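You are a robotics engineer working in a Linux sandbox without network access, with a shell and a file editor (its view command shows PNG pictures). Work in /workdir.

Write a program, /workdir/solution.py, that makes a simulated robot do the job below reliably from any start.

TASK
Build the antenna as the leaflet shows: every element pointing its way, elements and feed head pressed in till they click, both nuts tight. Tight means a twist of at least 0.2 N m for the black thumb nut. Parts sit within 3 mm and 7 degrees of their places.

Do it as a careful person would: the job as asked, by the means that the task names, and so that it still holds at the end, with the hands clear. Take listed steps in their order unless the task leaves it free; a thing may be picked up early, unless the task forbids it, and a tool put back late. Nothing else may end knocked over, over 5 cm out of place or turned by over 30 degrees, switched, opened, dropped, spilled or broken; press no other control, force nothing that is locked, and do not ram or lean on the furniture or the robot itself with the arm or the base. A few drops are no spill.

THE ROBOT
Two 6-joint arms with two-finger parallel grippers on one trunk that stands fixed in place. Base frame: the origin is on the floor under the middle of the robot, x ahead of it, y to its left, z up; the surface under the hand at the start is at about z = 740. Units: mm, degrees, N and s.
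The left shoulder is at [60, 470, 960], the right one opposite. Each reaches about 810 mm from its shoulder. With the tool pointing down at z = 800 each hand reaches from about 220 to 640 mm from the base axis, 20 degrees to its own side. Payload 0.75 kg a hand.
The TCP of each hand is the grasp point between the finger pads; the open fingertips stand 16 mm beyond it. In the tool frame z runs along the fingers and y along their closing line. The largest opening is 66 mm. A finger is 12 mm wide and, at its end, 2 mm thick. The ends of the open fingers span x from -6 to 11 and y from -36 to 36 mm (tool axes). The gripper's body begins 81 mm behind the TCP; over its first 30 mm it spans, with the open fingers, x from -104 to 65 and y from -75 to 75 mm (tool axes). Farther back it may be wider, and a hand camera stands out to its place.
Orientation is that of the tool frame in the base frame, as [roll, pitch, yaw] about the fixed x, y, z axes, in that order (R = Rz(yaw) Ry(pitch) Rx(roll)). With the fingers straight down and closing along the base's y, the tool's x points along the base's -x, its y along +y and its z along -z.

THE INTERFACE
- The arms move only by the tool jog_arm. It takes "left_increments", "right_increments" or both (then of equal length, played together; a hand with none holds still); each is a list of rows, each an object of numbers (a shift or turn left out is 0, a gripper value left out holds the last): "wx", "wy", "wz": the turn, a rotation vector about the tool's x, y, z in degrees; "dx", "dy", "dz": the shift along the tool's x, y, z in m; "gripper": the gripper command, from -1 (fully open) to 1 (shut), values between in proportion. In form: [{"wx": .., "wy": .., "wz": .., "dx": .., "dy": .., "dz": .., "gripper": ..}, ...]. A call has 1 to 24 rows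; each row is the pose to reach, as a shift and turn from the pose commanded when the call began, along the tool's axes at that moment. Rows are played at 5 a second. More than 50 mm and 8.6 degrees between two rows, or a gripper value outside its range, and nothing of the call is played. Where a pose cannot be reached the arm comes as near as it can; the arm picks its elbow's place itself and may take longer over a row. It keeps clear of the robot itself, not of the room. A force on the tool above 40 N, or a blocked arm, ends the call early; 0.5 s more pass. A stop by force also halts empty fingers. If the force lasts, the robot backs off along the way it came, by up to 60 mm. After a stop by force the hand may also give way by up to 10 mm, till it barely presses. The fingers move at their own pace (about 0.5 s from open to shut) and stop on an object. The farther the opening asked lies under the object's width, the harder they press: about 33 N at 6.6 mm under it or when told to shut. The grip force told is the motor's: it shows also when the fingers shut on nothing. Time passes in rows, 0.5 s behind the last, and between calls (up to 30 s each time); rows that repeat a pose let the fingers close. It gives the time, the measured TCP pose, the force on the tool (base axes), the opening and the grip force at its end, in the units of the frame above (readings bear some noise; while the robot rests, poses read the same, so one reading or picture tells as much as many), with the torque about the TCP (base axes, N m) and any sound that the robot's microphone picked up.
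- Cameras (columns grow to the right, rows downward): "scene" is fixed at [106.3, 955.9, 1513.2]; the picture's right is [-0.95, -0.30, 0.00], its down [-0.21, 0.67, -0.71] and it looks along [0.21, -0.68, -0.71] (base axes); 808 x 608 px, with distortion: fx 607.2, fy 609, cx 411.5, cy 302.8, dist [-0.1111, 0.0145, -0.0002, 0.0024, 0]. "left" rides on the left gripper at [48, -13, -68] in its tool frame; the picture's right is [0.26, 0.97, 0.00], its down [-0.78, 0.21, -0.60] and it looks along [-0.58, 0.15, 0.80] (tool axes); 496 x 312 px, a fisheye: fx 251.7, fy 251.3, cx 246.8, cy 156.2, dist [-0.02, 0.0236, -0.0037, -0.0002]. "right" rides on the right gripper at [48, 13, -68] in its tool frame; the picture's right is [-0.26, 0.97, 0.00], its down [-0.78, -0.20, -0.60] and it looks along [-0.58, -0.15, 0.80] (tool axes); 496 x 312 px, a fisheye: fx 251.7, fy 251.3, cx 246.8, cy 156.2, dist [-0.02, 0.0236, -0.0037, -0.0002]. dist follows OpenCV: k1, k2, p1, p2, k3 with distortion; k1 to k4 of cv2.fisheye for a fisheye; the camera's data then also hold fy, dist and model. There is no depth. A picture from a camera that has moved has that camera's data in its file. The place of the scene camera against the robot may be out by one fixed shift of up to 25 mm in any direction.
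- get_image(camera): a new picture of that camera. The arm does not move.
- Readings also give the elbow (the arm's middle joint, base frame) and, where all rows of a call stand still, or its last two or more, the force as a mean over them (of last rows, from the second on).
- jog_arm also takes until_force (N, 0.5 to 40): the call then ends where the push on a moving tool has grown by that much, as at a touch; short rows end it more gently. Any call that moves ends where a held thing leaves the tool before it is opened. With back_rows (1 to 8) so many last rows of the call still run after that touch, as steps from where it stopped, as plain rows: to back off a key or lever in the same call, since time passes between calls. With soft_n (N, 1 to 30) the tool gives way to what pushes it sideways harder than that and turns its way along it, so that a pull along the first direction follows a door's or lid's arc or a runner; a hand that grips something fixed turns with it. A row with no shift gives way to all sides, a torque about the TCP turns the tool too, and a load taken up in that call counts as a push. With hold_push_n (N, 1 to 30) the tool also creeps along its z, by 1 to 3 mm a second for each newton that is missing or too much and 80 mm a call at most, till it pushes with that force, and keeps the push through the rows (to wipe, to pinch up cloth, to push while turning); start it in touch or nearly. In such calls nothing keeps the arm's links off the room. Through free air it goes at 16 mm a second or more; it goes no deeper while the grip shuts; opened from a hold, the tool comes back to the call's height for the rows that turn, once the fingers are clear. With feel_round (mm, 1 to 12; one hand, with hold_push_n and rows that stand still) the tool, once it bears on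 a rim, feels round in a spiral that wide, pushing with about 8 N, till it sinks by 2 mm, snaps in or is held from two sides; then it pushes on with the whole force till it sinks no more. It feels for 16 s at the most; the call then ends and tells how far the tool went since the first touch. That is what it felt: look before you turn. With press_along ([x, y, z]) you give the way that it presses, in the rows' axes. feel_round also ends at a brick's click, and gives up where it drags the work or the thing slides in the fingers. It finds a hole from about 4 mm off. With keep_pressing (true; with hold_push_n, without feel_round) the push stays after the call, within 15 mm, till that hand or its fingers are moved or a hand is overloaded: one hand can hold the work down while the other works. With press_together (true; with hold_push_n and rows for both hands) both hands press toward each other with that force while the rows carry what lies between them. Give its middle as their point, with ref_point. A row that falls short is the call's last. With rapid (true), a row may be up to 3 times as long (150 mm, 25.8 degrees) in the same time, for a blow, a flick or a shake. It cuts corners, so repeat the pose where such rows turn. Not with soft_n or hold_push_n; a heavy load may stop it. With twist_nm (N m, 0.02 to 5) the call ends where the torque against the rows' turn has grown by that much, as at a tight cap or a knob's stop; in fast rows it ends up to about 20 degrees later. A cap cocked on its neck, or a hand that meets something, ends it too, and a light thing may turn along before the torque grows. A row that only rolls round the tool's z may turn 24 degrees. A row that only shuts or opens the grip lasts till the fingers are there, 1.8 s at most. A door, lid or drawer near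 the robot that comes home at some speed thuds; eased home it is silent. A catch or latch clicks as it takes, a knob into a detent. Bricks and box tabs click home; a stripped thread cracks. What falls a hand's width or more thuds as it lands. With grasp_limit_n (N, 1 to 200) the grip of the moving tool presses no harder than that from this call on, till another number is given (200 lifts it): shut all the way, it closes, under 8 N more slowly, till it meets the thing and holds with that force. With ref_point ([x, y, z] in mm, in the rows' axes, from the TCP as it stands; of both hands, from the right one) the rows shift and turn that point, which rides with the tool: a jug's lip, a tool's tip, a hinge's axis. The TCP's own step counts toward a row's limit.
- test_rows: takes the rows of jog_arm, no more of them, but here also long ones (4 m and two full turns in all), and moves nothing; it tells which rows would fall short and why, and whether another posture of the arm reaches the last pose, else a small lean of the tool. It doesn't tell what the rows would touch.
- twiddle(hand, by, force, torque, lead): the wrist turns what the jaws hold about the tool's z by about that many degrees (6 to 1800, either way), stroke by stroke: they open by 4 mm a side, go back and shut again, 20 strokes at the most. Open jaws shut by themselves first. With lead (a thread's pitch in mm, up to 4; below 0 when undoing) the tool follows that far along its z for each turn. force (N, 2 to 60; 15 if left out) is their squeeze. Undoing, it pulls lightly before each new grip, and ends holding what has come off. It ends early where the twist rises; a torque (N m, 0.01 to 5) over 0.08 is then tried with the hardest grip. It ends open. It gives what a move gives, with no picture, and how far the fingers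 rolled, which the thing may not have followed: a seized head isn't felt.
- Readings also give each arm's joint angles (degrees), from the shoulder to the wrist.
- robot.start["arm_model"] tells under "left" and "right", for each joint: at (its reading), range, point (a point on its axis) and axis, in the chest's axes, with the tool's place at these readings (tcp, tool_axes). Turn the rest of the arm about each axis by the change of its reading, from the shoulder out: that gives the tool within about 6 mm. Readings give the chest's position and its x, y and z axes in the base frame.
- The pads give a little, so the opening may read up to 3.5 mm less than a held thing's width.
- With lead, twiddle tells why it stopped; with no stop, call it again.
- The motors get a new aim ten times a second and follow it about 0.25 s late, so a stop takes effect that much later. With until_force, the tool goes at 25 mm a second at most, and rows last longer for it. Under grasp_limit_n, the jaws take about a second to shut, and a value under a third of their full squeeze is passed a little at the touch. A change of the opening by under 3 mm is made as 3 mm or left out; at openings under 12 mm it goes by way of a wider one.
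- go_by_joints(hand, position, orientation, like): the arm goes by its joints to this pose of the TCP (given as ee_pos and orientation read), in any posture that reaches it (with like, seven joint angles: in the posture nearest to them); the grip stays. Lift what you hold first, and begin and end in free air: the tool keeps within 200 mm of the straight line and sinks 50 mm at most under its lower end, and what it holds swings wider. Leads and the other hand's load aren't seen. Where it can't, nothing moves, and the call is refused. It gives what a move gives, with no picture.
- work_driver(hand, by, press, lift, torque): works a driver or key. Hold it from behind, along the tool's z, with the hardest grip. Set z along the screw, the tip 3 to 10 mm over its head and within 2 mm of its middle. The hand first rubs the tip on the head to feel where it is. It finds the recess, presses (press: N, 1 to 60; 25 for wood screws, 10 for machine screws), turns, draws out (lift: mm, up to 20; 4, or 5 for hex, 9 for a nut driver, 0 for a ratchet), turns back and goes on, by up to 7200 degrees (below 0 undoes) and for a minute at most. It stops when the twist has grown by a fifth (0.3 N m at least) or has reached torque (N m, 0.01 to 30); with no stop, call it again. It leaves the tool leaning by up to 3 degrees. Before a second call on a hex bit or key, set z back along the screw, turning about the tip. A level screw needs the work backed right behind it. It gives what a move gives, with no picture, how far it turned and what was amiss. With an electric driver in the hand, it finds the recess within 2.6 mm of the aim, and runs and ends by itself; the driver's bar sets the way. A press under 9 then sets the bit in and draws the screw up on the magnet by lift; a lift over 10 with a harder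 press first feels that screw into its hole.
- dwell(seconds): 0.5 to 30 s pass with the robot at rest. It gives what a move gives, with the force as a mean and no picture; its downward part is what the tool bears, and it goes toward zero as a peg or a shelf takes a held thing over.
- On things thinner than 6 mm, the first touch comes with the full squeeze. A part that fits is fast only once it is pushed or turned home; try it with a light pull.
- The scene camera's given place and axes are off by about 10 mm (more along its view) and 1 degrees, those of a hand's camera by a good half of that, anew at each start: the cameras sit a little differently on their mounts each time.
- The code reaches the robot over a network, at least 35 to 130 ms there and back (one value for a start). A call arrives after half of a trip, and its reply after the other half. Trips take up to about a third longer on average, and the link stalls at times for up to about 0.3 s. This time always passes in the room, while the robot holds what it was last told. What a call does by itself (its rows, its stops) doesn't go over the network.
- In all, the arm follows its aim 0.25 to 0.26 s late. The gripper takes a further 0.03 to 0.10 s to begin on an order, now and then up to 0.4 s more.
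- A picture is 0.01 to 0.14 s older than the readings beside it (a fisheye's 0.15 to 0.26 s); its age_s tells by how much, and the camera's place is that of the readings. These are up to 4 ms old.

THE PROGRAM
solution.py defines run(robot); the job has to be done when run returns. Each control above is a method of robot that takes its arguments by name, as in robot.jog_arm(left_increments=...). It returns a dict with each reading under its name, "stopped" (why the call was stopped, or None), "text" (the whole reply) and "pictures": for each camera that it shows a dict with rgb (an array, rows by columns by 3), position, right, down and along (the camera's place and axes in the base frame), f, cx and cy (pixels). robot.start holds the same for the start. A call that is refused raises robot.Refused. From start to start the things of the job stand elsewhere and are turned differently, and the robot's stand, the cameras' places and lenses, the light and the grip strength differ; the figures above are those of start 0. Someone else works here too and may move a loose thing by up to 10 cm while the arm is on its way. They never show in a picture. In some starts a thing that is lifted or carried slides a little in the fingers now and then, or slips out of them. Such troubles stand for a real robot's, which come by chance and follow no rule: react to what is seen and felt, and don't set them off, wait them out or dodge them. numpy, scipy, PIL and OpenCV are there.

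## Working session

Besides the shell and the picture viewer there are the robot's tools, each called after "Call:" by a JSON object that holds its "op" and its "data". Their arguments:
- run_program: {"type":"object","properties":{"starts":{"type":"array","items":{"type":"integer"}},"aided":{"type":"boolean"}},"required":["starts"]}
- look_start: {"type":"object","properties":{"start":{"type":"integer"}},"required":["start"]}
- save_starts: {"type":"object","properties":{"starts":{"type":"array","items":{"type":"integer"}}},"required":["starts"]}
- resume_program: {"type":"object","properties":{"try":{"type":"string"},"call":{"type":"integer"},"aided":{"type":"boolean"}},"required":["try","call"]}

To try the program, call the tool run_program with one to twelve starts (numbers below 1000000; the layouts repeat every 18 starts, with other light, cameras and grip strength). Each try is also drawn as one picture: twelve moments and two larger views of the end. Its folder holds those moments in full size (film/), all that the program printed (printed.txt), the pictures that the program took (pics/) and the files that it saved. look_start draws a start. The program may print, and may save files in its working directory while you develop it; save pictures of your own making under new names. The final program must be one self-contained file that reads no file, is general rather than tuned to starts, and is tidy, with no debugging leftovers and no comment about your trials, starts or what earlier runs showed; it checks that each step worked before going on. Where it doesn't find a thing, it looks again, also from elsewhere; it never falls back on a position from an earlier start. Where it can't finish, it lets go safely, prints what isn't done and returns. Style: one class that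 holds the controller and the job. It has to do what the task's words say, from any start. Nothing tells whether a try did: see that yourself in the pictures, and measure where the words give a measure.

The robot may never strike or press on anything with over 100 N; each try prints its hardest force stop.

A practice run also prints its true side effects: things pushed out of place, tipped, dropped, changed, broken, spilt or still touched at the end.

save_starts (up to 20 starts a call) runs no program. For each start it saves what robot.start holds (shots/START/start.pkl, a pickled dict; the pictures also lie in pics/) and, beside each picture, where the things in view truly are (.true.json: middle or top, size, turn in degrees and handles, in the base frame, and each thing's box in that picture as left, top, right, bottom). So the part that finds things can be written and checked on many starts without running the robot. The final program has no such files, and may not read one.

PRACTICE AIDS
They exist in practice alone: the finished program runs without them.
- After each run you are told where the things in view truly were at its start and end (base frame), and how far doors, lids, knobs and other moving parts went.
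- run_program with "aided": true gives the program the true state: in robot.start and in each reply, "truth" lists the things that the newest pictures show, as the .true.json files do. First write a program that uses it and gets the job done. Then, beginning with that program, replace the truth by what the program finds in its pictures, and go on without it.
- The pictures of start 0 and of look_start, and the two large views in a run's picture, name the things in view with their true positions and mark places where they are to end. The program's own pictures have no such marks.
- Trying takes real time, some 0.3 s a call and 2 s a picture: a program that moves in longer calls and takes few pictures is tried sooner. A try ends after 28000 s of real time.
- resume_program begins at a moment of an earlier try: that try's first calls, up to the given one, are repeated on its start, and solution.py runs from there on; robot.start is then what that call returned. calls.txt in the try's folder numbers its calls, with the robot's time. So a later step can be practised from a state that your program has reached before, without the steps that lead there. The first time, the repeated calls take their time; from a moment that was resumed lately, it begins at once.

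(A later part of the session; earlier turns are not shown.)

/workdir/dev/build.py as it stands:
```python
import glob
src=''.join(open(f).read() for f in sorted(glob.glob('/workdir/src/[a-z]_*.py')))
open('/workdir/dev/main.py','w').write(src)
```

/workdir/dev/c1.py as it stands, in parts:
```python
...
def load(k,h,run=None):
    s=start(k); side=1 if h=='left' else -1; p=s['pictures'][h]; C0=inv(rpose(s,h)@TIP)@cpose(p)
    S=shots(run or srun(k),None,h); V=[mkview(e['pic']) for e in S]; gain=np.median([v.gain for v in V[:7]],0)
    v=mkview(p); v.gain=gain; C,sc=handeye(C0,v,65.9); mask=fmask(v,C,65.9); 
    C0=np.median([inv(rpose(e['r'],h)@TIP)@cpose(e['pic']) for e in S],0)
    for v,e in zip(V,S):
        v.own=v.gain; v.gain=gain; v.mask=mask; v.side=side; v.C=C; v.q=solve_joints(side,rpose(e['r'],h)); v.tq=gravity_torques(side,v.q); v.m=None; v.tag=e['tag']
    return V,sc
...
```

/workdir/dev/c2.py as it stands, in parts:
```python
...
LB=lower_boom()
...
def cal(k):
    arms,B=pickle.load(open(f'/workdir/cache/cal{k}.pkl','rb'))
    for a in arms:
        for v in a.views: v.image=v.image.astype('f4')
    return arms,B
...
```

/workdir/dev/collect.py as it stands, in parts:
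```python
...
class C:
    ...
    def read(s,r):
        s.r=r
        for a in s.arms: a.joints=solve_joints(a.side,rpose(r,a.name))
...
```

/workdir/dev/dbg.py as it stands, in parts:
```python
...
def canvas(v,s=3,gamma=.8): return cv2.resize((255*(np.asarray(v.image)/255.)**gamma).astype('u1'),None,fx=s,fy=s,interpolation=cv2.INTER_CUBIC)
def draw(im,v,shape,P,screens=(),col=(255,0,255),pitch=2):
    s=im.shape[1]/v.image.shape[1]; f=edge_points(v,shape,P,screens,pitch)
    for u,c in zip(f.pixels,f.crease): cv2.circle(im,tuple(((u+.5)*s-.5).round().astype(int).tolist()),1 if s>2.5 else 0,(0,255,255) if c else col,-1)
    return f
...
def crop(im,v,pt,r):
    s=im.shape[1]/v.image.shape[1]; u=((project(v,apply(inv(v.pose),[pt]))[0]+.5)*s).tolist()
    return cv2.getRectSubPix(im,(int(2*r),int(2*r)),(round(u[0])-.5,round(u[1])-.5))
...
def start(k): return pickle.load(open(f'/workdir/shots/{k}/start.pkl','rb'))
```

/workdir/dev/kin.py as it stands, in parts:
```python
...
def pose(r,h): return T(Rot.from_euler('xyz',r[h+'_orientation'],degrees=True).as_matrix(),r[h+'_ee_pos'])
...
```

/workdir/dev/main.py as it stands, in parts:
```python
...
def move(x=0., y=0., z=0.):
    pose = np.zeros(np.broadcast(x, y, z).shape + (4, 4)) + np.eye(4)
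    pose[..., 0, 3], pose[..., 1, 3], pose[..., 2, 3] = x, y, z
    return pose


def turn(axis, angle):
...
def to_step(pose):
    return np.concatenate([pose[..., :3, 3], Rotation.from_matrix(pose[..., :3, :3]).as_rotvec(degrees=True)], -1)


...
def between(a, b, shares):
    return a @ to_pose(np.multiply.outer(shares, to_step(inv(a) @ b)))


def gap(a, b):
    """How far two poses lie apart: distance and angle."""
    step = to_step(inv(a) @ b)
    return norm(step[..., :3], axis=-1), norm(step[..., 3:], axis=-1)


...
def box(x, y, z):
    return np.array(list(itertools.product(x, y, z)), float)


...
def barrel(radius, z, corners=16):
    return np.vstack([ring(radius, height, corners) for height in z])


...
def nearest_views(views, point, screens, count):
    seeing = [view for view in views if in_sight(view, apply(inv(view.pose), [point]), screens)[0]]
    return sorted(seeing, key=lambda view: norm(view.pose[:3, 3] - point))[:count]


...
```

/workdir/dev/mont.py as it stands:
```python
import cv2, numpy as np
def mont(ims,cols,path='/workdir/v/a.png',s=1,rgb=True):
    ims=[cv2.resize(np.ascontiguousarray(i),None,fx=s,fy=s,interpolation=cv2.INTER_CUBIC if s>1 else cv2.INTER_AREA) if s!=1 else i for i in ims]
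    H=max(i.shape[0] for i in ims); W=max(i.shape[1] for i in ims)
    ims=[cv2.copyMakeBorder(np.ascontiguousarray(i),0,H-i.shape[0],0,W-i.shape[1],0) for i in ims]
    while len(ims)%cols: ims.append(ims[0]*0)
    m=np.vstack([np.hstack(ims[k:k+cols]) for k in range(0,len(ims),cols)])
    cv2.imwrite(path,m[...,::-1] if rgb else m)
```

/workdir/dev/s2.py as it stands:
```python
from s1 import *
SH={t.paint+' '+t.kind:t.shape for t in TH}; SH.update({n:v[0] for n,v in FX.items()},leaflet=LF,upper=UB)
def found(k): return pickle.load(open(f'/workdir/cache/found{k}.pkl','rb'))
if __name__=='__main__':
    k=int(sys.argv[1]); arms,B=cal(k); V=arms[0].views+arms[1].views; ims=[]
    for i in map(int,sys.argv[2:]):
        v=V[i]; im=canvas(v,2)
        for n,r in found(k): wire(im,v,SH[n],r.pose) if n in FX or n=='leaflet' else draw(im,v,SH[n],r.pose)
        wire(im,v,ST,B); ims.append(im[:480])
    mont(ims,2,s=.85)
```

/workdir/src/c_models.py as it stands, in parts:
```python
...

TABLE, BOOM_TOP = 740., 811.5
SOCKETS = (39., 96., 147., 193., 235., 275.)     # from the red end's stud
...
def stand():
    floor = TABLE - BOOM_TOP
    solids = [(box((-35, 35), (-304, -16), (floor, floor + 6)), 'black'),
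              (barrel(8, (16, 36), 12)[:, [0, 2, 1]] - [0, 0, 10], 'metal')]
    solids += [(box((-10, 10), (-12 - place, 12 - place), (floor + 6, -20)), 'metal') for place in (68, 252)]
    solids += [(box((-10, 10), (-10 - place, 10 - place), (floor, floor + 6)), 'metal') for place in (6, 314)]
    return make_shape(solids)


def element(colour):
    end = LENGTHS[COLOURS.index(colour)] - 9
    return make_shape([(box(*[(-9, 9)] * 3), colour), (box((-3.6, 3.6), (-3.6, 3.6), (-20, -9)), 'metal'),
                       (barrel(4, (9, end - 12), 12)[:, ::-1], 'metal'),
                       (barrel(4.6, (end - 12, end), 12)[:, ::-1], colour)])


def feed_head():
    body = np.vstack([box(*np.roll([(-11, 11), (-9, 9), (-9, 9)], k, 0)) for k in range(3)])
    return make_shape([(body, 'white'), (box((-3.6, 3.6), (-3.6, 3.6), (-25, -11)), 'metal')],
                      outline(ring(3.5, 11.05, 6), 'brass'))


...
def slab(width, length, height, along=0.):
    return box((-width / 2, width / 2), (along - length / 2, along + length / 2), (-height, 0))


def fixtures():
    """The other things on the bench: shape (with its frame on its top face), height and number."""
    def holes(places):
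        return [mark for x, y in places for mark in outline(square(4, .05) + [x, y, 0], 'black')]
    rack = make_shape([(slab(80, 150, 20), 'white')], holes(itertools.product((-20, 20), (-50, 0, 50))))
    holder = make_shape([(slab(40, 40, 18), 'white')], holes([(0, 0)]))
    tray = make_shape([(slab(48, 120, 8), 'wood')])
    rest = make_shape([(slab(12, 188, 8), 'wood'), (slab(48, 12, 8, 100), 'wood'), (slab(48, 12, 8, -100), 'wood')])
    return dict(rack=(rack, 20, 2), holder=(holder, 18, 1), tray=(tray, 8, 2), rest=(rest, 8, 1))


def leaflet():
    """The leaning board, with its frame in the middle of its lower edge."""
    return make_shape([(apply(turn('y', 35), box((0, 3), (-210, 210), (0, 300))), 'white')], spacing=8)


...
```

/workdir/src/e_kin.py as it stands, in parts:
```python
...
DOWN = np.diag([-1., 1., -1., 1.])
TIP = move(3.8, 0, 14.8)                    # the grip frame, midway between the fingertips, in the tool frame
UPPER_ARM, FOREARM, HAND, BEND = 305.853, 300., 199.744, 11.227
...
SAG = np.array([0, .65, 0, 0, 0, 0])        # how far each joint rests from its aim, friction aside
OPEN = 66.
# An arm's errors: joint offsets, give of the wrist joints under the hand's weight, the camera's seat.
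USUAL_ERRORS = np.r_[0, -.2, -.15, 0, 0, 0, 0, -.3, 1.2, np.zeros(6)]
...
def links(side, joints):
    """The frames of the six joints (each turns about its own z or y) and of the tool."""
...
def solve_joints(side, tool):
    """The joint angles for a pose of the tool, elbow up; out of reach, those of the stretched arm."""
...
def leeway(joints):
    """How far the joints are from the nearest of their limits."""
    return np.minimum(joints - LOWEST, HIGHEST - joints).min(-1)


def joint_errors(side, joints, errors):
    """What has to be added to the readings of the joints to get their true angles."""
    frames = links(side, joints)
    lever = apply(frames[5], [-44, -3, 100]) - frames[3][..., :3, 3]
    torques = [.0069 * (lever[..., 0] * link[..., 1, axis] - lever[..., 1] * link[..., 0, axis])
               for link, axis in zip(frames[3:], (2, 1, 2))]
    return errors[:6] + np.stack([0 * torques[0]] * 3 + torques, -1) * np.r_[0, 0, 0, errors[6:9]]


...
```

```bash
cd /workdir; export OMP_NUM_THREADS=1 OPENBLAS_NUM_THREADS=1
python3 - <<'E'
p='/workdir/src/c_models.py'; s=open(p).read()
s=s.replace("740., 811.5","740., 810.").replace("(floor, floor + 6)), 'black')","(floor, floor + 4.5)), 'black')").replace("(floor + 6, -20)","(floor + 4.5, -20)").replace("(floor, floor + 6)), 'metal')","(floor, floor + 4.5)), 'metal')").replace("box((-35, 35), (-304, -16)","box((-36, 36), (-304, -16)")
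s=s.replace("(box(*[(-9, 9)] * 3), colour), (box((-3.6, 3.6), (-3.6, 3.6), (-20, -9)), 'metal')","(box((-8.8, 8.8), (-8.8, 8.8), (-8.3, 8.3)), colour), (box((-3.7, 3.7), (-3.7, 3.7), (-20.2, -8.3)), 'metal')").replace("barrel(4, (9, end - 12), 12)","barrel(3.5, (8.8, end - 12), 12)").replace("barrel(4.6,","barrel(4.5,")
s=s.replace("[(-11, 11), (-9, 9), (-9, 9)]","[(-11, 11), (-9.3, 9.3), (-9.3, 9.3)]").replace("(box((-3.6, 3.6), (-3.6, 3.6), (-25, -11))","(box((-3.7, 3.7), (-3.7, 3.7), (-25, -11))")
s=s.replace("slab(80, 150, 20)","slab(80, 150, 22)").replace("(rack, 20, 2)","(rack, 22, 2)").replace("turn('y', 35), box((0, 3), (-210, 210), (0, 300))","turn('y', 30), box((0, 3), (-210, 210), (0, 300))")
open(p,'w').write(s)
p='/workdir/src/e_kin.py'; s=open(p).read()
s=s.replace("move(3.8, 0, 14.8)","move(3.8, 0, 15.6)"); open(p,'w').write(s)
E
python3 dev/build.py; cd dev
(python3 c2.py 0 1 2 3 4 5 6 7 8 > /tmp/a.txt 2>&1 &  python3 c2.py 9 10 11 12 13 14 15 16 17 > /tmp/b.txt 2>&1; wait)
python3 - <<'E'
from s2 import *
for k in(4,12):
    s=start(k); print({n:s[n] for n in s if 'chest' in n})
    for c in('scene','left','right'):
        tr=json.load(open(f'/workdir/shots/{k}/pics/000_{c}.true.json')); print(c,[(t['name'][:9],t['centre']) for t in tr['things'][:2]],[x for x in tr if x!='things'])
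ims=[]
for k in(1,2,3,7,8,9,10,12,13,16,17,4):
    arms,B=cal(k); V=arms[0].views+arms[1].views
    for n,r in found(k):
        if n.startswith('white'):
            v=nearest_views(V,r.pose[:3,3],[(LB,B,1)],1)[0]; im=canvas(v,3); draw(im,v,SH[n],r.pose); c=crop(im,v,r.pose[:3,3],60); cv2.putText(c,f'{k} {n[6:8]} {r.score:.2f}',(2,12),0,.45,(255,255,0)); ims.append(c)
mont(ims,8,s=1.3)
E
```

```text
{'chest position': [-0.0, -0.0, 960.0], 'chest axes': [[1.0, 0.0, 0.0], [0.0, 1.0, 0.0], [0.0, 0.0, 1.0]]}
scene [('upper boo', [249.0, 164.0, 758.0]), ('red anten', [432.0, 412.0, 747.0])] ['time_s']
left [('upper boo', [249.0, 164.0, 758.0]), ('red anten', [432.0, 412.0, 747.0])] ['time_s']
right [('upper boo', [249.0, 164.0, 758.0]), ('red anten', [432.0, 412.0, 747.0])] ['time_s']
{'chest position': [0.0, -0.0, 960.0], 'chest axes': [[1.0, 0.0, 0.0], [0.0, 1.0, 0.0], [0.0, 0.0, 1.0]]}
scene [('upper boo', [252.0, 279.0, 758.0]), ('red anten', [558.0, 624.0, 747.0])] ['time_s']
left [('upper boo', [252.0, 279.0, 758.0]), ('red anten', [558.0, 624.0, 747.0])] ['time_s']
right [('upper boo', [252.0, 279.0, 758.0]), ('red anten', [558.0, 624.0, 747.0])] ['time_s']Traceback (most recent call last):
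  File "<stdin>", line 11, in <module>
IndexError: list index out of range
```

View /workdir/v/a.png

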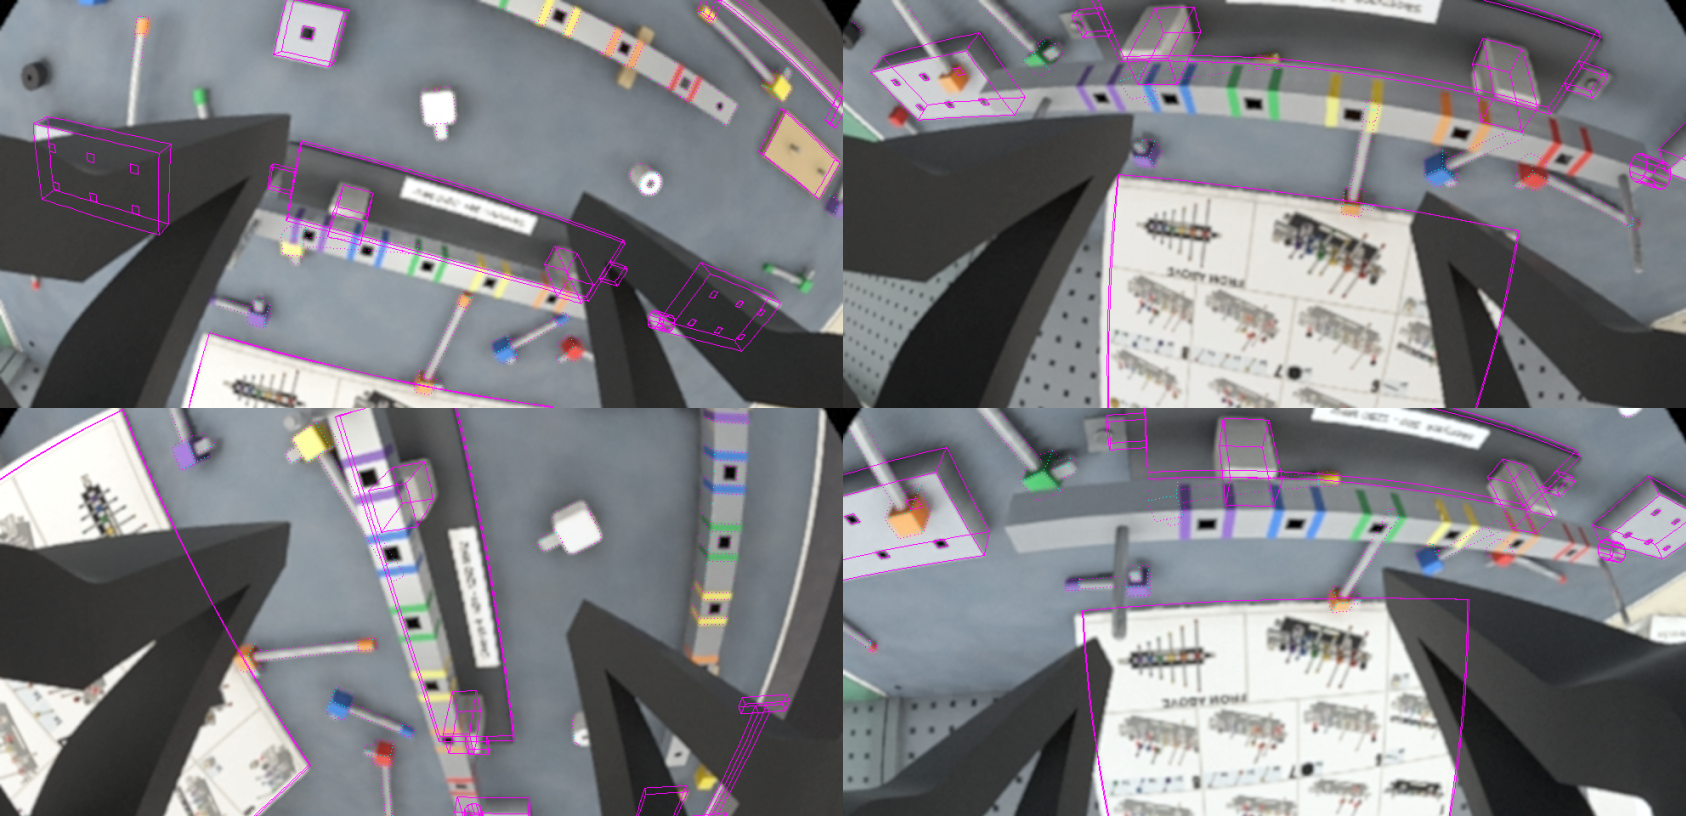

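```bash
cd /workdir/dev; export OMP_NUM_THREADS=1 OPENBLAS_NUM_THREADS=1
python3 - <<'E'
from s2 import *
ims=[]
for k in(1,2,3,7,8,9,10,12,13,16,17,4):
    arms,B=cal(k); V=arms[0].views+arms[1].views
    for n,r in found(k):
        if n.startswith('white'):
            v=nearest_views(V,r.pose[:3,3],[],1)[0]; im=canvas(v,3); draw(im,v,SH[n],r.pose); c=crop(im,v,r.pose[:3,3],60); cv2.putText(c,f'{k} {n[6:8]} {r.score:.2f}',(2,12),0,.45,(255,255,0)); ims.append(c)
mont(ims,8,s=1.3)
E
```

```text
(no output)
```

View /workdir/v/a.png

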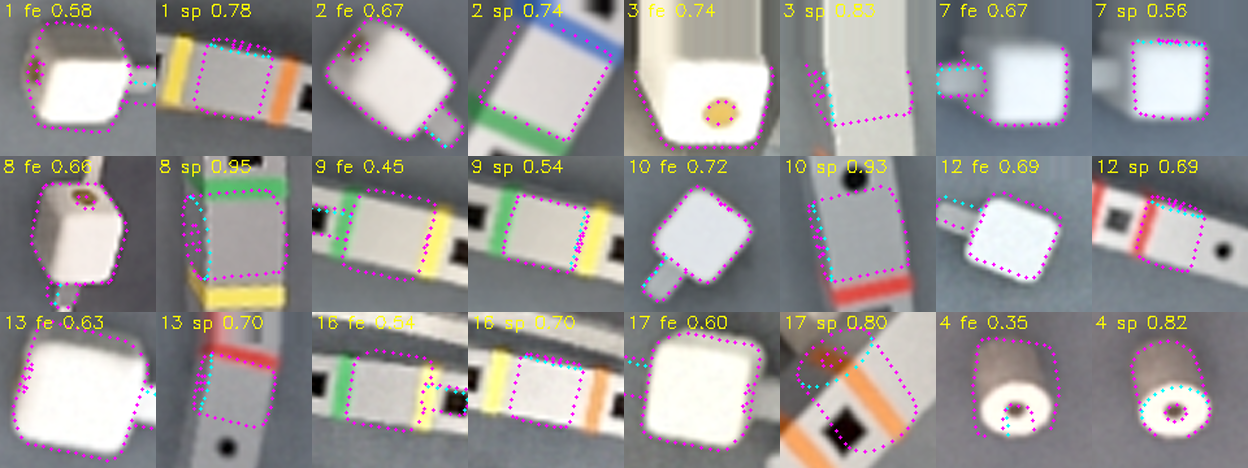

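```bash
cd /workdir; export OMP_NUM_THREADS=1 OPENBLAS_NUM_THREADS=1
cat > src/h_ctl.py <<'E'

class Antenna:
    """The controller and the job. A step that goes wrong raises RuntimeError, and the job takes it up again."""

    def __init__(self, robot):
        self.robot = robot
        self.arms = [Record(name=name, side=side, errors=USUAL_ERRORS, sightings=[], slack=np.zeros(6), masks={},
                            friction=FRICTION.copy(), load=None) for name, side in (('left', 1), ('right', -1))]
        self.read(robot.start)

    # ------------------------------------------------------------ moving

    def read(self, reply):
        self.reply = reply
        for arm in self.arms:
            arm.tool = move(*reply[arm.name + '_ee_pos'])
            arm.tool[:3, :3] = Rotation.from_euler('xyz', reply[arm.name + '_orientation'], degrees=True).as_matrix()
            arm.opening = reply[arm.name + '_gripper_width']
            self.take_readings(arm, solve_joints(arm.side, arm.tool))
        return reply

    @staticmethod
    def take_readings(arm, readings):
        arm.readings = readings
        arm.joints = readings + joint_errors(arm.side, readings, arm.errors)
        arm.pose = links(arm.side, arm.joints)[-1] @ TIP

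    def jog(self, arm, steps, opening=None, **options):
        """Plays steps (mm and degrees) from the commanded pose of the tool."""
        rows = [dict(zip(('dx', 'dy', 'dz', 'wx', 'wy', 'wz'), (step * [.001, .001, .001, 1, 1, 1]).tolist()))
                for step in np.asarray(steps, float)]
        if opening is not None:
            rows = [dict(row, gripper=float(np.clip(1 - 2 * opening / OPEN, -1, 1))) for row in rows]
        return self.read(self.robot.jog_arm(**{arm.name + '_increments': rows}, **options))

    def follow(self, arm, path, opening=None, learn=False):
        """Leads the joints through true angles, one set a row. Each is aimed ahead by as much as friction holds it
        back, and let go of at the end so that it does not creep on."""
        targets = path - joint_errors(arm.side, path, arm.errors)
        reached, way, aims = arm.readings, np.zeros(6), [arm.readings - arm.slack]
        for target in targets:
            moving = abs(target - reached) > .02
            way, reached = np.where(moving, np.sign(target - reached), way), np.where(moving, target, reached)
            aims.append(reached + way * arm.friction)
        aims = np.array(aims + [aims[-1]] * 2 + [reached]) - SAG
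        poses = links(arm.side, aims)[-1]
        far, turned = gap(poses[:-1], poses[1:])
        counts = np.maximum(far / 44, turned / 7.8).astype(int) + 1
        aims = np.vstack([aims[:1]] + [np.linspace(a, b, n + 1)[1:] for a, b, n in zip(aims, aims[1:], counts)])
        poses = links(arm.side, aims)[-1]
        for first in range(0, len(poses) - 1, 24):
            stopped = self.jog(arm, to_step(inv(poses[first]) @ poses[first + 1:first + 25]), opening)['stopped']
            if stopped:
                arm.slack = np.zeros(6)
                raise RuntimeError(f'the {arm.name} arm was stopped: {stopped}')
        arm.slack = np.clip(arm.readings - reached, -arm.friction, arm.friction)
        if learn:
            arm.friction = np.clip(arm.friction - .5 * way * arm.slack, .3 * FRICTION, 2 * FRICTION)

    def line(self, arm, goal, opening=None, pace=12.):
        """Moves the fingertips straight to a pose, easing in."""
        far, turned = gap(arm.pose, goal)
        shares = np.linspace(0, 1, int(max(far / pace, turned / 4) + 2.5))[1:]
        path = solve_joints(arm.side, between(arm.pose, goal, np.sin(shares * np.pi / 2)) @ inv(TIP))
        if leeway(path).min() < -4:
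            raise RuntimeError(f'the {arm.name} arm cannot reach that far')
        self.follow(arm, path, opening, learn=far < 60)

    def settle(self, arm, goal, tolerance, angle=1.):
        """Goes to a pose and corrects until the fingertips are within the tolerance, as far as friction allows."""
        for _ in range(8):
            far, turned = gap(arm.pose, goal)
            if far < tolerance and turned < angle:
                break
            self.line(arm, goal)

    def sweep(self, arm, stations, opening=None, pace=32.):
        """Moves by the joints through stations of true angles."""
        path = joint_path(arm.side, [arm.joints, *stations], pace)
        self.follow(arm, np.vstack([path[1:-1], path[-1] + (path[-2] - path[-1]) * np.array([[.45], [.15], [0]])]), opening)
E
python3 - <<'E'
p='/workdir/src/e_kin.py'; s=open(p).read()
s=s.replace("OPEN = 66.\n","FRICTION = np.array([.17, 1.1, .4, .1, .25, .27])   # how far each joint lags behind its aim\nOPEN = 66.\n")
s=s.replace("def joint_errors(",'''def joint_path(side, stations, pace):
    """Joint angles that lead through the stations, in steps that move the fingertips by about pace."""
    path = [np.array(stations[:1])]
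    for a, b in zip(stations, stations[1:]):
        poses = links(side, np.linspace(a, b, 9))[-1] @ TIP
        far, turned = gap(poses[:-1], poses[1:])
        path.append(np.linspace(a, b, int(8 * np.maximum(far, 5 * turned).max() / pace) + 2)[1:])
    return np.vstack(path)


def joint_errors(''')
open(p,'w').write(s)
E
python3 dev/build.py
cat > dev/t1.py <<'E'
import sys; sys.path.insert(0,'/workdir/dev')
from dbg import *
def tool(x,y,z,yaw,pitch,roll=0): return move(x,y,z)@turn('z',yaw)@turn('y',-pitch)@turn('x',roll)@DOWN
def run(robot):
    c=Antenna(robot); L,R=c.arms; rng=np.random.default_rng(1); log=[]
    c.sweep(R,[solve_joints(-1,tool(270,-430,1000,0,0))])
    for P in [tool(450,300,960,0,0),tool(480,100,960,0,20),tool(280,600,930,90,0),tool(330,0,950,0,0,-45),tool(560,500,940,170,-10),tool(250,200,930,-40,0),tool(450,200,960,180,0),tool(500,400,960,0,10)]:
        c.sweep(L,[solve_joints(1,P@inv(TIP))]); e=[gap(P,L.pose)]; log.append(('sweep',solve_joints(1,P@inv(TIP)),L.joints,L.friction))
        for N in (move(z=-30)@P,move(1,-1,-50)@P):
            for it in range(4):
                c.line(L,N); e.append(gap(N,L.pose)); log.append((it,solve_joints(1,N@inv(TIP)),L.joints,L.friction))
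        a=L.pose; c.read(robot.dwell(seconds=3)); e.append(gap(a,L.pose))
        print(' '.join('%.1f/%.1f'%x for x in e),L.friction,file=open('notes.txt','a'))
        c.line(L,P)
    pickle.dump(log,open('log.pkl','wb'))
E
cat > solution.py <<'E'
import sys; sys.path.insert(0,'/workdir/dev')
from t1 import run
E
```

```text
(no output)
```

Call:
{"op": "run_program", "data": {"starts": [0,5]}}

```text
start 0: the program ran to its end; ended at 206 s after 95 calls; force stops 0; side effects: none; picture: runs/009_start0/film.png
truly, at the start (base frame, mm): upper boom middle [268.0, 174.0, 758.0], turned -90.0 degrees; red antenna element middle [568.0, 428.0, 747.0], turned 74.0 degrees; red antenna element middle [595.0, -278.0, 747.0], turned -4.0 degrees; orange antenna element middle [579.0, 236.0, 747.0], turned 180.0 degrees; orange antenna element middle [404.0, -77.0, 761.0], turned 89.0 degrees; yellow antenna element middle [206.0, 367.0, 747.0], turned -98.0 degrees; yellow antenna element middle [494.0, 118.0, 752.0], turned -75.0 degrees; green antenna element middle [369.0, 593.0, 747.0], turned -87.0 degrees; green antenna element middle [431.0, -7.0, 747.0], turned -158.0 degrees; blue antenna element middle [543.0, 315.0, 747.0], turned 141.0 degrees; blue antenna element middle [315.0, -173.0, 747.0], turned -91.0 degrees; purple antenna element middle [248.0, 598.0, 748.0], turned -170.0 degrees; purple antenna element middle [589.0, 21.0, 748.0], turned -87.0 degrees; brass spacer middle [258.0, 646.0, 750.0], turned -179.0 degrees; white spacer middle [352.0, 327.0, 750.0], turned 5.0 degrees; black thumb nut middle [260.0, -161.0, 756.0], turned 130.0 degrees
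truly, at the end (base frame, mm): upper boom middle [268.0, 174.0, 758.0], turned -90.0 degrees; red antenna element middle [568.0, 428.0, 747.0], turned 74.0 degrees; red antenna element middle [595.0, -278.0, 747.0], turned -4.0 degrees; orange antenna element middle [579.0, 236.0, 747.0], turned 180.0 degrees; orange antenna element middle [404.0, -77.0, 761.0], turned 89.0 degrees; yellow antenna element middle [206.0, 367.0, 747.0], turned -98.0 degrees; yellow antenna element middle [494.0, 118.0, 752.0], turned -75.0 degrees; green antenna element middle [369.0, 593.0, 747.0], turned -87.0 degrees; green antenna element middle [431.0, -7.0, 747.0], turned -158.0 degrees; blue antenna element middle [543.0, 315.0, 747.0], turned 141.0 degrees; blue antenna element middle [315.0, -173.0, 747.0], turned -91.0 degrees; purple antenna element middle [248.0, 598.0, 748.0], turned -170.0 degrees; purple antenna element middle [589.0, 21.0, 748.0], turned -87.0 degrees; brass spacer middle [258.0, 646.0, 750.0], turned -179.0 degrees; white spacer middle [352.0, 327.0, 750.0], turned 5.0 degrees; black thumb nut middle [260.0, -161.0, 756.0], turned 130.0 degrees

start 5: the program ran to its end; ended at 207 s after 95 calls; force stops 0; side effects: none; picture: runs/009_start5/film.png
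truly, at the start (base frame, mm): upper boom middle [230.0, 169.0, 758.0], turned -84.0 degrees; red antenna element middle [601.0, 573.0, 747.0], turned 120.0 degrees; red antenna element middle [570.0, -71.0, 747.0], turned 21.0 degrees; orange antenna element middle [570.0, 448.0, 747.0], turned -4.0 degrees; orange antenna element middle [367.0, -75.0, 761.0], turned 90.0 degrees; yellow antenna element middle [559.0, 366.0, 747.0], turned -160.0 degrees; yellow antenna element middle [452.0, -1.0, 747.0], turned 160.0 degrees; green antenna element middle [325.0, 499.0, 747.0], turned -84.0 degrees; green antenna element middle [497.0, -275.0, 747.0], turned -71.0 degrees; blue antenna element middle [366.0, 184.0, 747.0], turned 17.0 degrees; blue antenna element middle [393.0, -296.0, 747.0], turned -122.0 degrees; purple antenna element middle [320.0, 373.0, 748.0], turned -4.0 degrees; purple antenna element middle [644.0, -202.0, 748.0], turned -13.0 degrees; brass spacer middle [377.0, 536.0, 750.0], turned 89.0 degrees; white spacer middle [291.0, 247.0, 750.0], turned -79.0 degrees; black thumb nut middle [202.0, -134.0, 748.0], turned -94.0 degrees
truly, at the end (base frame, mm): upper boom middle [230.0, 169.0, 758.0], turned -84.0 degrees; red antenna element middle [601.0, 573.0, 747.0], turned 120.0 degrees; red antenna element middle [570.0, -71.0, 747.0], turned 21.0 degrees; orange antenna element middle [570.0, 448.0, 747.0], turned -4.0 degrees; orange antenna element middle [367.0, -75.0, 761.0], turned 90.0 degrees; yellow antenna element middle [559.0, 366.0, 747.0], turned -160.0 degrees; yellow antenna element middle [452.0, -1.0, 747.0], turned 160.0 degrees; green antenna element middle [325.0, 499.0, 747.0], turned -84.0 degrees; green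 antenna element middle [497.0, -275.0, 747.0], turned -71.0 degrees; blue antenna element middle [366.0, 184.0, 747.0], turned 17.0 degrees; blue antenna element middle [393.0, -296.0, 747.0], turned -122.0 degrees; purple antenna element middle [320.0, 373.0, 748.0], turned -4.0 degrees; purple antenna element middle [644.0, -202.0, 748.0], turned -13.0 degrees; brass spacer middle [377.0, 536.0, 750.0], turned 89.0 degrees; white spacer middle [291.0, 247.0, 750.0], turned -79.0 degrees; black thumb nut middle [202.0, -134.0, 748.0], turned -94.0 degrees
```

```bash
cd /workdir/runs; cat 009*/notes.txt; tail -3 009_start0/calls.txt
```

```text
4.5/0.7 3.4/0.5 3.1/0.3 3.4/0.4 3.9/0.3 7.0/0.9 3.6/0.4 2.6/0.4 2.2/0.2 0.5/0.0 [0.21 1.5  0.32 0.08 0.29 0.53]
8.8/1.0 1.8/0.2 3.2/0.5 1.4/0.1 1.7/0.3 14.4/1.8 6.5/0.7 3.8/0.3 2.0/0.6 0.7/0.1 [0.08 1.94 0.12 0.03 0.25 0.08]
4.0/1.1 4.6/1.0 1.2/0.4 4.4/0.9 0.7/0.1 2.3/0.4 1.9/0.3 0.8/0.2 0.9/0.1 0.5/0.1 [0.11 0.99 0.3  0.03 0.46 0.25]
6.9/0.7 7.2/0.9 8.2/1.2 4.7/0.5 4.5/0.7 8.1/0.8 7.0/0.3 3.3/0.5 1.9/0.7 0.6/0.0 [0.34 1.58 0.22 0.04 0.22 0.54]
11.8/1.3 11.1/1.3 10.8/1.3 3.7/0.4 0.8/0.2 6.1/0.9 6.3/0.6 4.2/0.5 1.4/0.2 0.5/0.1 [0.21 1.67 0.22 0.03 0.07 0.08]
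3.2/0.8 5.8/0.9 2.2/0.5 1.2/0.3 1.3/0.2 2.3/0.2 1.6/0.1 0.5/0.2 0.8/0.3 0.9/0.1 [0.15 0.96 0.34 0.03 0.25 0.17]
2.0/0.5 3.6/0.2 3.6/0.8 3.0/0.3 2.3/0.3 5.6/0.6 6.1/0.6 3.2/0.3 1.0/0.2 1.2/0.1 [0.22 1.69 0.8  0.09 0.08 0.14]
1.5/0.4 9.8/1.2 4.8/0.4 3.4/0.4 0.5/0.2 8.7/1.4 4.4/0.5 2.2/0.3 1.9/0.4 0.8/0.2 [0.11 1.54 0.19 0.05 0.13 0.08]
5.2/0.8 4.6/0.7 3.5/0.1 3.8/0.2 1.7/0.3 6.7/0.8 5.5/0.8 3.0/0.4 2.0/0.2 0.8/0.1 [0.15 1.53 0.43 0.06 0.19 0.13]
7.8/0.9 5.0/0.5 3.4/0.4 1.9/0.5 2.2/0.2 12.9/1.3 7.0/1.0 5.1/0.5 1.4/0.1 0.6/0.1 [0.14 1.86 0.52 0.03 0.08 0.38]
3.2/0.5 6.9/1.5 3.1/0.6 1.7/0.5 0.9/0.1 1.7/0.1 1.8/0.4 1.6/0.4 0.8/0.1 0.2/0.1 [0.26 0.82 0.47 0.03 0.1  0.09]
6.7/0.8 3.4/0.6 2.6/0.6 2.3/0.4 2.1/0.3 5.4/0.8 3.4/0.7 3.6/0.2 4.1/0.5 0.5/0.1 [0.28 1.34 0.5  0.07 0.23 0.51]
8.1/0.9 8.2/1.0 7.0/0.7 4.2/0.8 1.3/0.2 8.2/1.1 4.9/0.3 2.7/0.3 1.4/0.1 0.5/0.1 [0.21 1.7  0.45 0.04 0.14 0.11]
3.3/0.7 5.5/1.1 2.4/0.3 3.1/0.6 1.6/0.3 1.9/0.3 2.5/0.3 0.9/0.3 1.4/0.1 0.2/0.0 [0.23 1.28 0.38 0.03 0.07 0.2 ]
6.1/0.7 6.3/1.0 7.4/0.6 5.7/0.8 3.1/0.3 10.4/1.4 9.2/0.8 5.1/0.9 2.5/0.3 0.2/0.0 [0.15 1.87 0.39 0.04 0.07 0.08]
1.7/0.3 12.5/1.8 5.9/0.5 2.4/0.6 1.5/0.3 10.6/1.4 3.7/0.5 3.3/0.5 0.9/0.1 0.5/0.1 [0.12 1.59 0.36 0.14 0.07 0.17]
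93 200.3 s jog_arm
94 203.9 s dwell
95 206.2 s jog_arm
```

```bash
cd /workdir/dev; python3 - <<'E'
from dbg import *
L=pickle.load(open('/workdir/runs/009_start0/log.pkl','rb'))
for i in list(range(0,18))+list(range(36,45)):
    t,a,q,f=L[i]; print(t,'step',(a-L[i-1][2]).round(2),'err',(q-a).round(2),'fr',f[:3])
E
cat > t1.py <<'E'
import sys; sys.path.insert(0,'/workdir/dev')
from dbg import *
def tool(x,y,z,yaw,pitch,roll=0): return move(x,y,z)@turn('z',yaw)@turn('y',-pitch)@turn('x',roll)@DOWN
def run(robot):
    c=Antenna(robot); L,R=c.arms; log=[]
    c.sweep(R,[solve_joints(-1,tool(270,-430,1000,0,0))]); S=Record(aim=L.readings-SAG)
    def go(aims,tag):
        for k in range(0,len(aims),24):
            c.jog(L,to_step(inv(links(1,S.aim)[-1])@links(1,aims[k:k+24])[-1])); S.aim=aims[k:k+24][-1]
        log.append((tag,S.aim,L.readings,c.reply['t'],c.reply['left_contact_force']))
    for i,P in enumerate([tool(450,300,960,0,0),tool(480,100,960,0,20),tool(280,600,930,90,0)]):
        q=solve_joints(1,P); go(joint_path(1,[S.aim,q],30)[1:],'sweep'); amp=np.array([.5,2.5,1.1,.4,.7,.7])
        for u in np.r_[1:9,7:-9:-1,-7:1]/8: go((q+amp*u)[None],i)
        go(np.linspace(q,q+amp*3,5)[1:],'ramp')
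        for _ in range(4): go(S.aim[None],'hold')
        go(np.linspace(S.aim,q,5)[1:],'ramp')
        for _ in range(4): go(S.aim[None],'hold')
        for sgn in(1,-1):
            n=16; go(q+amp*1+amp*.8*sgn*((-1.)**np.arange(n)*np.linspace(1,0,n))[:,None],'dither')
            go(q+amp*2+amp*.8*sgn*np.repeat((-1.)**np.arange(10)*np.linspace(1,0,10),2)[:,None],'dither2')
    pickle.dump(log,open('log.pkl','wb'))
E
```

```text
sweep step [-13.61  -0.18 -10.32  -2.14  19.97 -12.73] err [ 0.09  0.45  0.21 -0.35 -0.04  0.27] fr [0.17 1.1  0.4 ]
0 step [-0.09  0.94  3.64  0.35 -5.2  -0.27] err [-0.03  0.46 -0.01 -0.08  0.07  0.1 ] fr [0.15 0.87 0.41]
1 step [ 0.03 -0.46  0.01  0.08 -0.07 -0.1 ] err [-0.02  0.42 -0.02  0.04 -0.16 -0.13] fr [0.16 1.08 0.41]
2 step [ 0.02 -0.42  0.02 -0.04  0.16  0.13] err [ 0.01  0.34  0.16 -0.14 -0.12  0.06] fr [0.16 1.25 0.32]
3 step [-0.01 -0.34 -0.16  0.14  0.12 -0.06] err [ 0.24  0.42  0.11 -0.09 -0.24  0.27] fr [0.16 1.46 0.38]
0 step [-0.3   1.01  1.76  0.09 -3.06 -0.34] err [ 0.2   0.77  0.21 -0.01 -0.11  0.31] fr [0.24 1.08 0.27]
1 step [-0.2  -0.77 -0.21  0.01  0.11 -0.31] err [ 0.    0.32  0.22  0.1  -0.17  0.07] fr [0.24 1.24 0.38]
2 step [-0.   -0.32 -0.22 -0.1   0.17 -0.07] err [0.08 0.25 0.08 0.1  0.04 0.05] fr [0.24 1.36 0.42]
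3 step [-0.08 -0.25 -0.08 -0.1  -0.04 -0.05] err [-0.06  0.27 -0.21 -0.13 -0.21 -0.02] fr [0.21 1.5  0.32]
sweep step [-23.12  14.08 -30.45  15.19   3.06 -25.9 ] err [ 0.04  1.14 -0.44 -0.21  0.25 -0.05] fr [0.17 1.47 0.47]
0 step [-0.04 -0.37  4.9   0.7  -5.29 -1.42] err [ 0.07  0.23 -0.13  0.15  0.05  0.1 ] fr [0.2  1.58 0.54]
1 step [-0.07 -0.23  0.13 -0.15 -0.05 -0.1 ] err [-0.2   0.28  0.02  0.2   0.2  -0.22] fr [0.1  1.72 0.53]
2 step [ 0.2  -0.28 -0.02 -0.2  -0.2   0.22] err [ 0.06  0.27 -0.31 -0.13  0.04  0.14] fr [0.07 1.86 0.37]
3 step [-0.06 -0.27  0.31  0.13 -0.04 -0.14] err [-0.04  0.21 -0.02  0.26 -0.07 -0.07] fr [0.05 1.96 0.38]
0 step [ 0.04  0.92  1.95  0.1  -2.87 -0.83] err [-0.    1.33  0.1  -0.22  0.42 -0.03] fr [0.05 1.3  0.33]
1 step [ 0.   -1.33 -0.1   0.22 -0.42  0.03] err [-0.06  0.71 -0.06  0.02 -0.06  0.27] fr [0.05 1.65 0.3 ]
2 step [ 0.06 -0.71  0.06 -0.02  0.06 -0.27] err [-0.09  0.3   0.14  0.08 -0.08 -0.21] fr [0.08 1.8  0.22]
3 step [ 0.09 -0.3  -0.14 -0.08  0.08  0.21] err [ 0.    0.27 -0.26 -0.04  0.59  0.04] fr [0.08 1.94 0.12]
sweep step [  53.83   -0.35  -20.13   53.18   34.47 -156.52] err [ 0.39  1.5  -0.22 -0.61 -0.19  0.19] fr [0.34 1.61 0.33]
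0 step [-0.39  0.02  3.72  0.49 -4.84  0.08] err [-0.15  1.48 -0.33 -0.06 -0.08  0.63] fr [0.27 0.86 0.5 ]
1 step [ 0.15 -1.48  0.33  0.06  0.08 -0.63] err [ 0.13  1.32 -0.16  0.01  0.09 -0.11] fr [0.2  1.3  0.58]
2 step [-0.13 -1.32  0.16 -0.01 -0.09  0.11] err [ 0.02  0.03  0.56 -0.15 -0.34  0.42] fr [0.21 1.31 0.3 ]
3 step [-0.02 -0.03 -0.56  0.15  0.34 -0.42] err [-0.04  0.05  0.06  0.14 -0.03 -0.19] fr [0.19 1.34 0.33]
0 step [-0.09  1.39  1.64 -0.2  -3.11  0.22] err [ 0.    0.83 -0.24  0.06  0.24  0.2 ] fr [0.18 0.93 0.45]
1 step [-0.   -0.83  0.24 -0.06 -0.24 -0.2 ] err [ 0.    0.76 -0.05 -0.06 -0.17 -0.22] fr [0.18 1.31 0.47]
2 step [-0.   -0.76  0.05  0.06  0.17  0.22] err [ 0.04  0.45  0.05 -0.09 -0.05 -0.17] fr [0.18 1.53 0.44]
3 step [-0.04 -0.45 -0.05  0.09  0.05  0.17] err [ 0.05  0.28 -0.47  0.07  0.28  0.21] fr [0.21 1.67 0.22]
```

Call:
{"op": "run_program", "data": {"starts": [0]}}

```text
start 0: the program crashed; ended at 100 s after 92 calls; force stops 0; side effects: none; picture: runs/010_start0/film.png
truly, at the start (base frame, mm): upper boom middle [268.0, 174.0, 758.0], turned -90.0 degrees; red antenna element middle [568.0, 428.0, 747.0], turned 74.0 degrees; red antenna element middle [595.0, -278.0, 747.0], turned -4.0 degrees; orange antenna element middle [579.0, 236.0, 747.0], turned 180.0 degrees; orange antenna element middle [404.0, -77.0, 761.0], turned 89.0 degrees; yellow antenna element middle [206.0, 367.0, 747.0], turned -98.0 degrees; yellow antenna element middle [494.0, 118.0, 752.0], turned -75.0 degrees; green antenna element middle [369.0, 593.0, 747.0], turned -87.0 degrees; green antenna element middle [431.0, -7.0, 747.0], turned -158.0 degrees; blue antenna element middle [543.0, 315.0, 747.0], turned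 141.0 degrees; blue antenna element middle [315.0, -173.0, 747.0], turned -91.0 degrees; purple antenna element middle [248.0, 598.0, 748.0], turned -170.0 degrees; purple antenna element middle [589.0, 21.0, 748.0], turned -87.0 degrees; brass spacer middle [258.0, 646.0, 750.0], turned -179.0 degrees; white spacer middle [352.0, 327.0, 750.0], turned 5.0 degrees; black thumb nut middle [260.0, -161.0, 756.0], turned 130.0 degrees
truly, at the end (base frame, mm): upper boom middle [268.0, 174.0, 758.0], turned -90.0 degrees; red antenna element middle [568.0, 428.0, 747.0], turned 74.0 degrees; red antenna element middle [595.0, -278.0, 747.0], turned -4.0 degrees; orange antenna element middle [579.0, 236.0, 747.0], turned 180.0 degrees; orange antenna element middle [404.0, -77.0, 761.0], turned 89.0 degrees; yellow antenna element middle [206.0, 367.0, 747.0], turned -98.0 degrees; yellow antenna element middle [494.0, 118.0, 752.0], turned -75.0 degrees; green antenna element middle [369.0, 593.0, 747.0], turned -87.0 degrees; green antenna element middle [431.0, -7.0, 747.0], turned -158.0 degrees; blue antenna element middle [543.0, 315.0, 747.0], turned 141.0 degrees; blue antenna element middle [315.0, -173.0, 747.0], turned -91.0 degrees; purple antenna element middle [248.0, 598.0, 748.0], turned -170.0 degrees; purple antenna element middle [589.0, 21.0, 748.0], turned -87.0 degrees; brass spacer middle [258.0, 646.0, 750.0], turned -179.0 degrees; white spacer middle [352.0, 327.0, 750.0], turned 5.0 degrees; black thumb nut middle [260.0, -161.0, 756.0], turned 130.0 degrees
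Traceback (most recent call last):
  File "/workdir/dev/t1.py", line 19, in run
    n=16; go(q+amp*1+amp*.8*sgn*((-1.)**np.arange(n)*np.linspace(1,0,n))[:,None],'dither')
          ~~^^^^^^^^^^^^^^^^^^^^^^^^^^^^^^^^^^^^^^^^^^^^^^^^^^^^^^^^^^^^^^^^^^^^^^^^^^^^^^
  File "/workdir/dev/t1.py", line 9, in go
    c.jog(L,to_step(inv(links(1,S.aim)[-1])@links(1,aims[k:k+24])[-1])); S.aim=aims[k:k+24][-1]
    ~~~~~^^^^^^^^^^^^^^^^^^^^^^^^^^^^^^^^^^^^^^^^^^^^^^^^^^^^^^^^^^^^^^
  File "/workdir/dev/main.py", line 739, in jog
    return self.read(self.robot.jog_arm(**{arm.name + '_increments': rows}, **options))
                     ~~~~~~~~~~~~~~~~~~^^^^^^^^^^^^^^^^^^^^^^^^^^^^^^^^^^^^^^^^^^^^^^^
Refused: row 1 steps farther than a row can; nothing moved
```

```bash
cd /workdir/dev; python3 - <<'E'
from dbg import *
L=pickle.load(open('/workdir/runs/010_start0/log.pkl','rb'))
im=np.full((900,1500,3),255,'u1'); amp=np.array([.5,2.5,1.1,.4,.7,.7])
for i in range(3):
    E=[e for e in L if e[0]==i]; A=np.array([e[1] for e in E]); Q=np.array([e[2] for e in E]); q0=A[-1]
    for j in range(6):
        o=np.array([125+250*j,150+300*i]); p=(np.c_[A[:,j]-q0[j],-(Q[:,j]-q0[j])]/amp[j]*100+o).astype('i4')
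        cv2.line(im,tuple((o+[-100,100]).tolist()),tuple((o+[100,-100]).tolist()),(200,200,200)); cv2.polylines(im,[p],False,(255,0,0))
        for u in p: cv2.circle(im,tuple(u.tolist()),2,(0,0,0),-1)
cv2.imwrite('/workdir/v/a.png',cv2.resize(im,None,fx=.8,fy=.8,interpolation=cv2.INTER_AREA))
for e in L:
    if isinstance(e[0],str): print(e[0],(e[2]-e[1]).round(2),round(e[3],1))
E
```

```text
Traceback (most recent call last):
  File "<stdin>", line 2, in <module>
FileNotFoundError: [Errno 2] No such file or directory: '/workdir/runs/010_start0/log.pkl'
```

View /workdir/v/a.png

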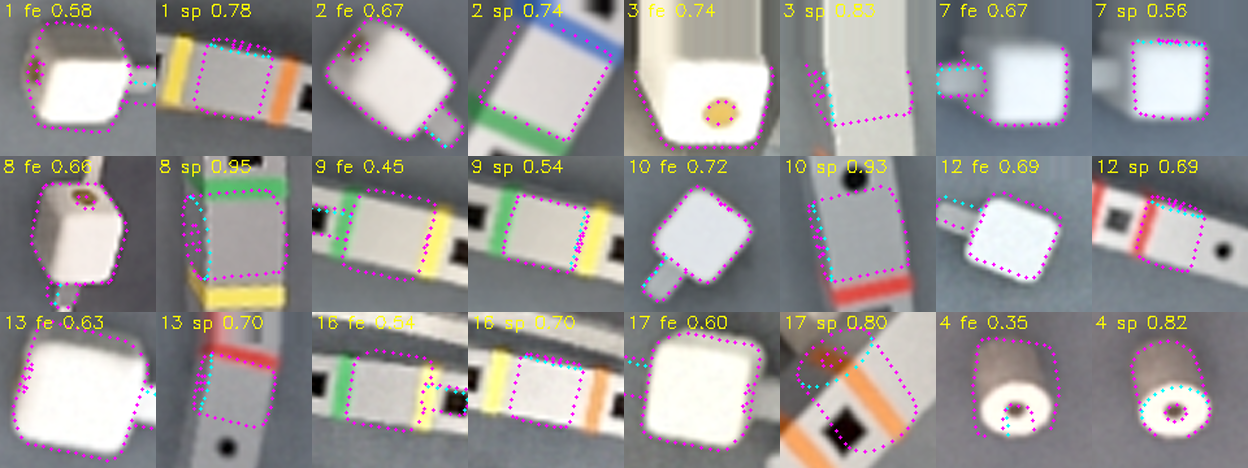

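```bash
cd /workdir/dev; python3 - <<'E'
s=open('t1.py').read()
s=s.replace("amp*.8*sgn","amp*.55*sgn").replace("go(q+amp*1+","go(q+amp*.4+").replace("go(q+amp*2+","go(q+amp*0+").replace("        log.append((tag","        pickle.dump(log,open('log.pkl','wb')); log.append((tag")
open('t1.py','w').write(s)
E
cat > j3.py <<'E'
from dbg import *
L=pickle.load(open('/workdir/runs/011_start0/log.pkl','rb'))
im=np.full((900,1500,3),255,'u1'); amp=np.array([.5,2.5,1.1,.4,.7,.7])
for i in range(3):
    E=[e for e in L if e[0]==i]; A=np.array([e[1] for e in E]); Q=np.array([e[2] for e in E]); q0=A[-1]
    for j in range(6):
        o=np.array([125+250*j,150+300*i]); p=(np.c_[A[:,j]-q0[j],-(Q[:,j]-q0[j])]/amp[j]*100+o).astype('i4')
        cv2.line(im,tuple((o+[-100,100]).tolist()),tuple((o+[100,-100]).tolist()),(200,200,200)); cv2.polylines(im,[p],False,(255,0,0))
        for u in p: cv2.circle(im,tuple(u.tolist()),2,(0,0,0),-1)
cv2.imwrite('/workdir/v/a.png',cv2.resize(im,None,fx=.8,fy=.8,interpolation=cv2.INTER_AREA))
for e in L:
    if isinstance(e[0],str): print(e[0],(e[2]-e[1]).round(2),round(e[3],1))
E
```

```text
(no output)
```

Call:
{"op": "run_program", "data": {"starts": [0]}}

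```text
start 0: the program ran to its end; ended at 176 s after 143 calls; force stops 0; side effects: none; picture: runs/011_start0/film.png
truly, at the start (base frame, mm): upper boom middle [268.0, 174.0, 758.0], turned -90.0 degrees; red antenna element middle [568.0, 428.0, 747.0], turned 74.0 degrees; red antenna element middle [595.0, -278.0, 747.0], turned -4.0 degrees; orange antenna element middle [579.0, 236.0, 747.0], turned 180.0 degrees; orange antenna element middle [404.0, -77.0, 761.0], turned 89.0 degrees; yellow antenna element middle [206.0, 367.0, 747.0], turned -98.0 degrees; yellow antenna element middle [494.0, 118.0, 752.0], turned -75.0 degrees; green antenna element middle [369.0, 593.0, 747.0], turned -87.0 degrees; green antenna element middle [431.0, -7.0, 747.0], turned -158.0 degrees; blue antenna element middle [543.0, 315.0, 747.0], turned 141.0 degrees; blue antenna element middle [315.0, -173.0, 747.0], turned -91.0 degrees; purple antenna element middle [248.0, 598.0, 748.0], turned -170.0 degrees; purple antenna element middle [589.0, 21.0, 748.0], turned -87.0 degrees; brass spacer middle [258.0, 646.0, 750.0], turned -179.0 degrees; white spacer middle [352.0, 327.0, 750.0], turned 5.0 degrees; black thumb nut middle [260.0, -161.0, 756.0], turned 130.0 degrees
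truly, at the end (base frame, mm): upper boom middle [268.0, 174.0, 758.0], turned -90.0 degrees; red antenna element middle [568.0, 428.0, 747.0], turned 74.0 degrees; red antenna element middle [595.0, -278.0, 747.0], turned -4.0 degrees; orange antenna element middle [579.0, 236.0, 747.0], turned 180.0 degrees; orange antenna element middle [404.0, -77.0, 761.0], turned 89.0 degrees; yellow antenna element middle [206.0, 367.0, 747.0], turned -98.0 degrees; yellow antenna element middle [494.0, 118.0, 752.0], turned -75.0 degrees; green antenna element middle [369.0, 593.0, 747.0], turned -87.0 degrees; green antenna element middle [431.0, -7.0, 747.0], turned -158.0 degrees; blue antenna element middle [543.0, 315.0, 747.0], turned 141.0 degrees; blue antenna element middle [315.0, -173.0, 747.0], turned -91.0 degrees; purple antenna element middle [248.0, 598.0, 748.0], turned -170.0 degrees; purple antenna element middle [589.0, 21.0, 748.0], turned -87.0 degrees; brass spacer middle [258.0, 646.0, 750.0], turned -179.0 degrees; white spacer middle [352.0, 327.0, 750.0], turned 5.0 degrees; black thumb nut middle [260.0, -161.0, 756.0], turned 130.0 degrees
```

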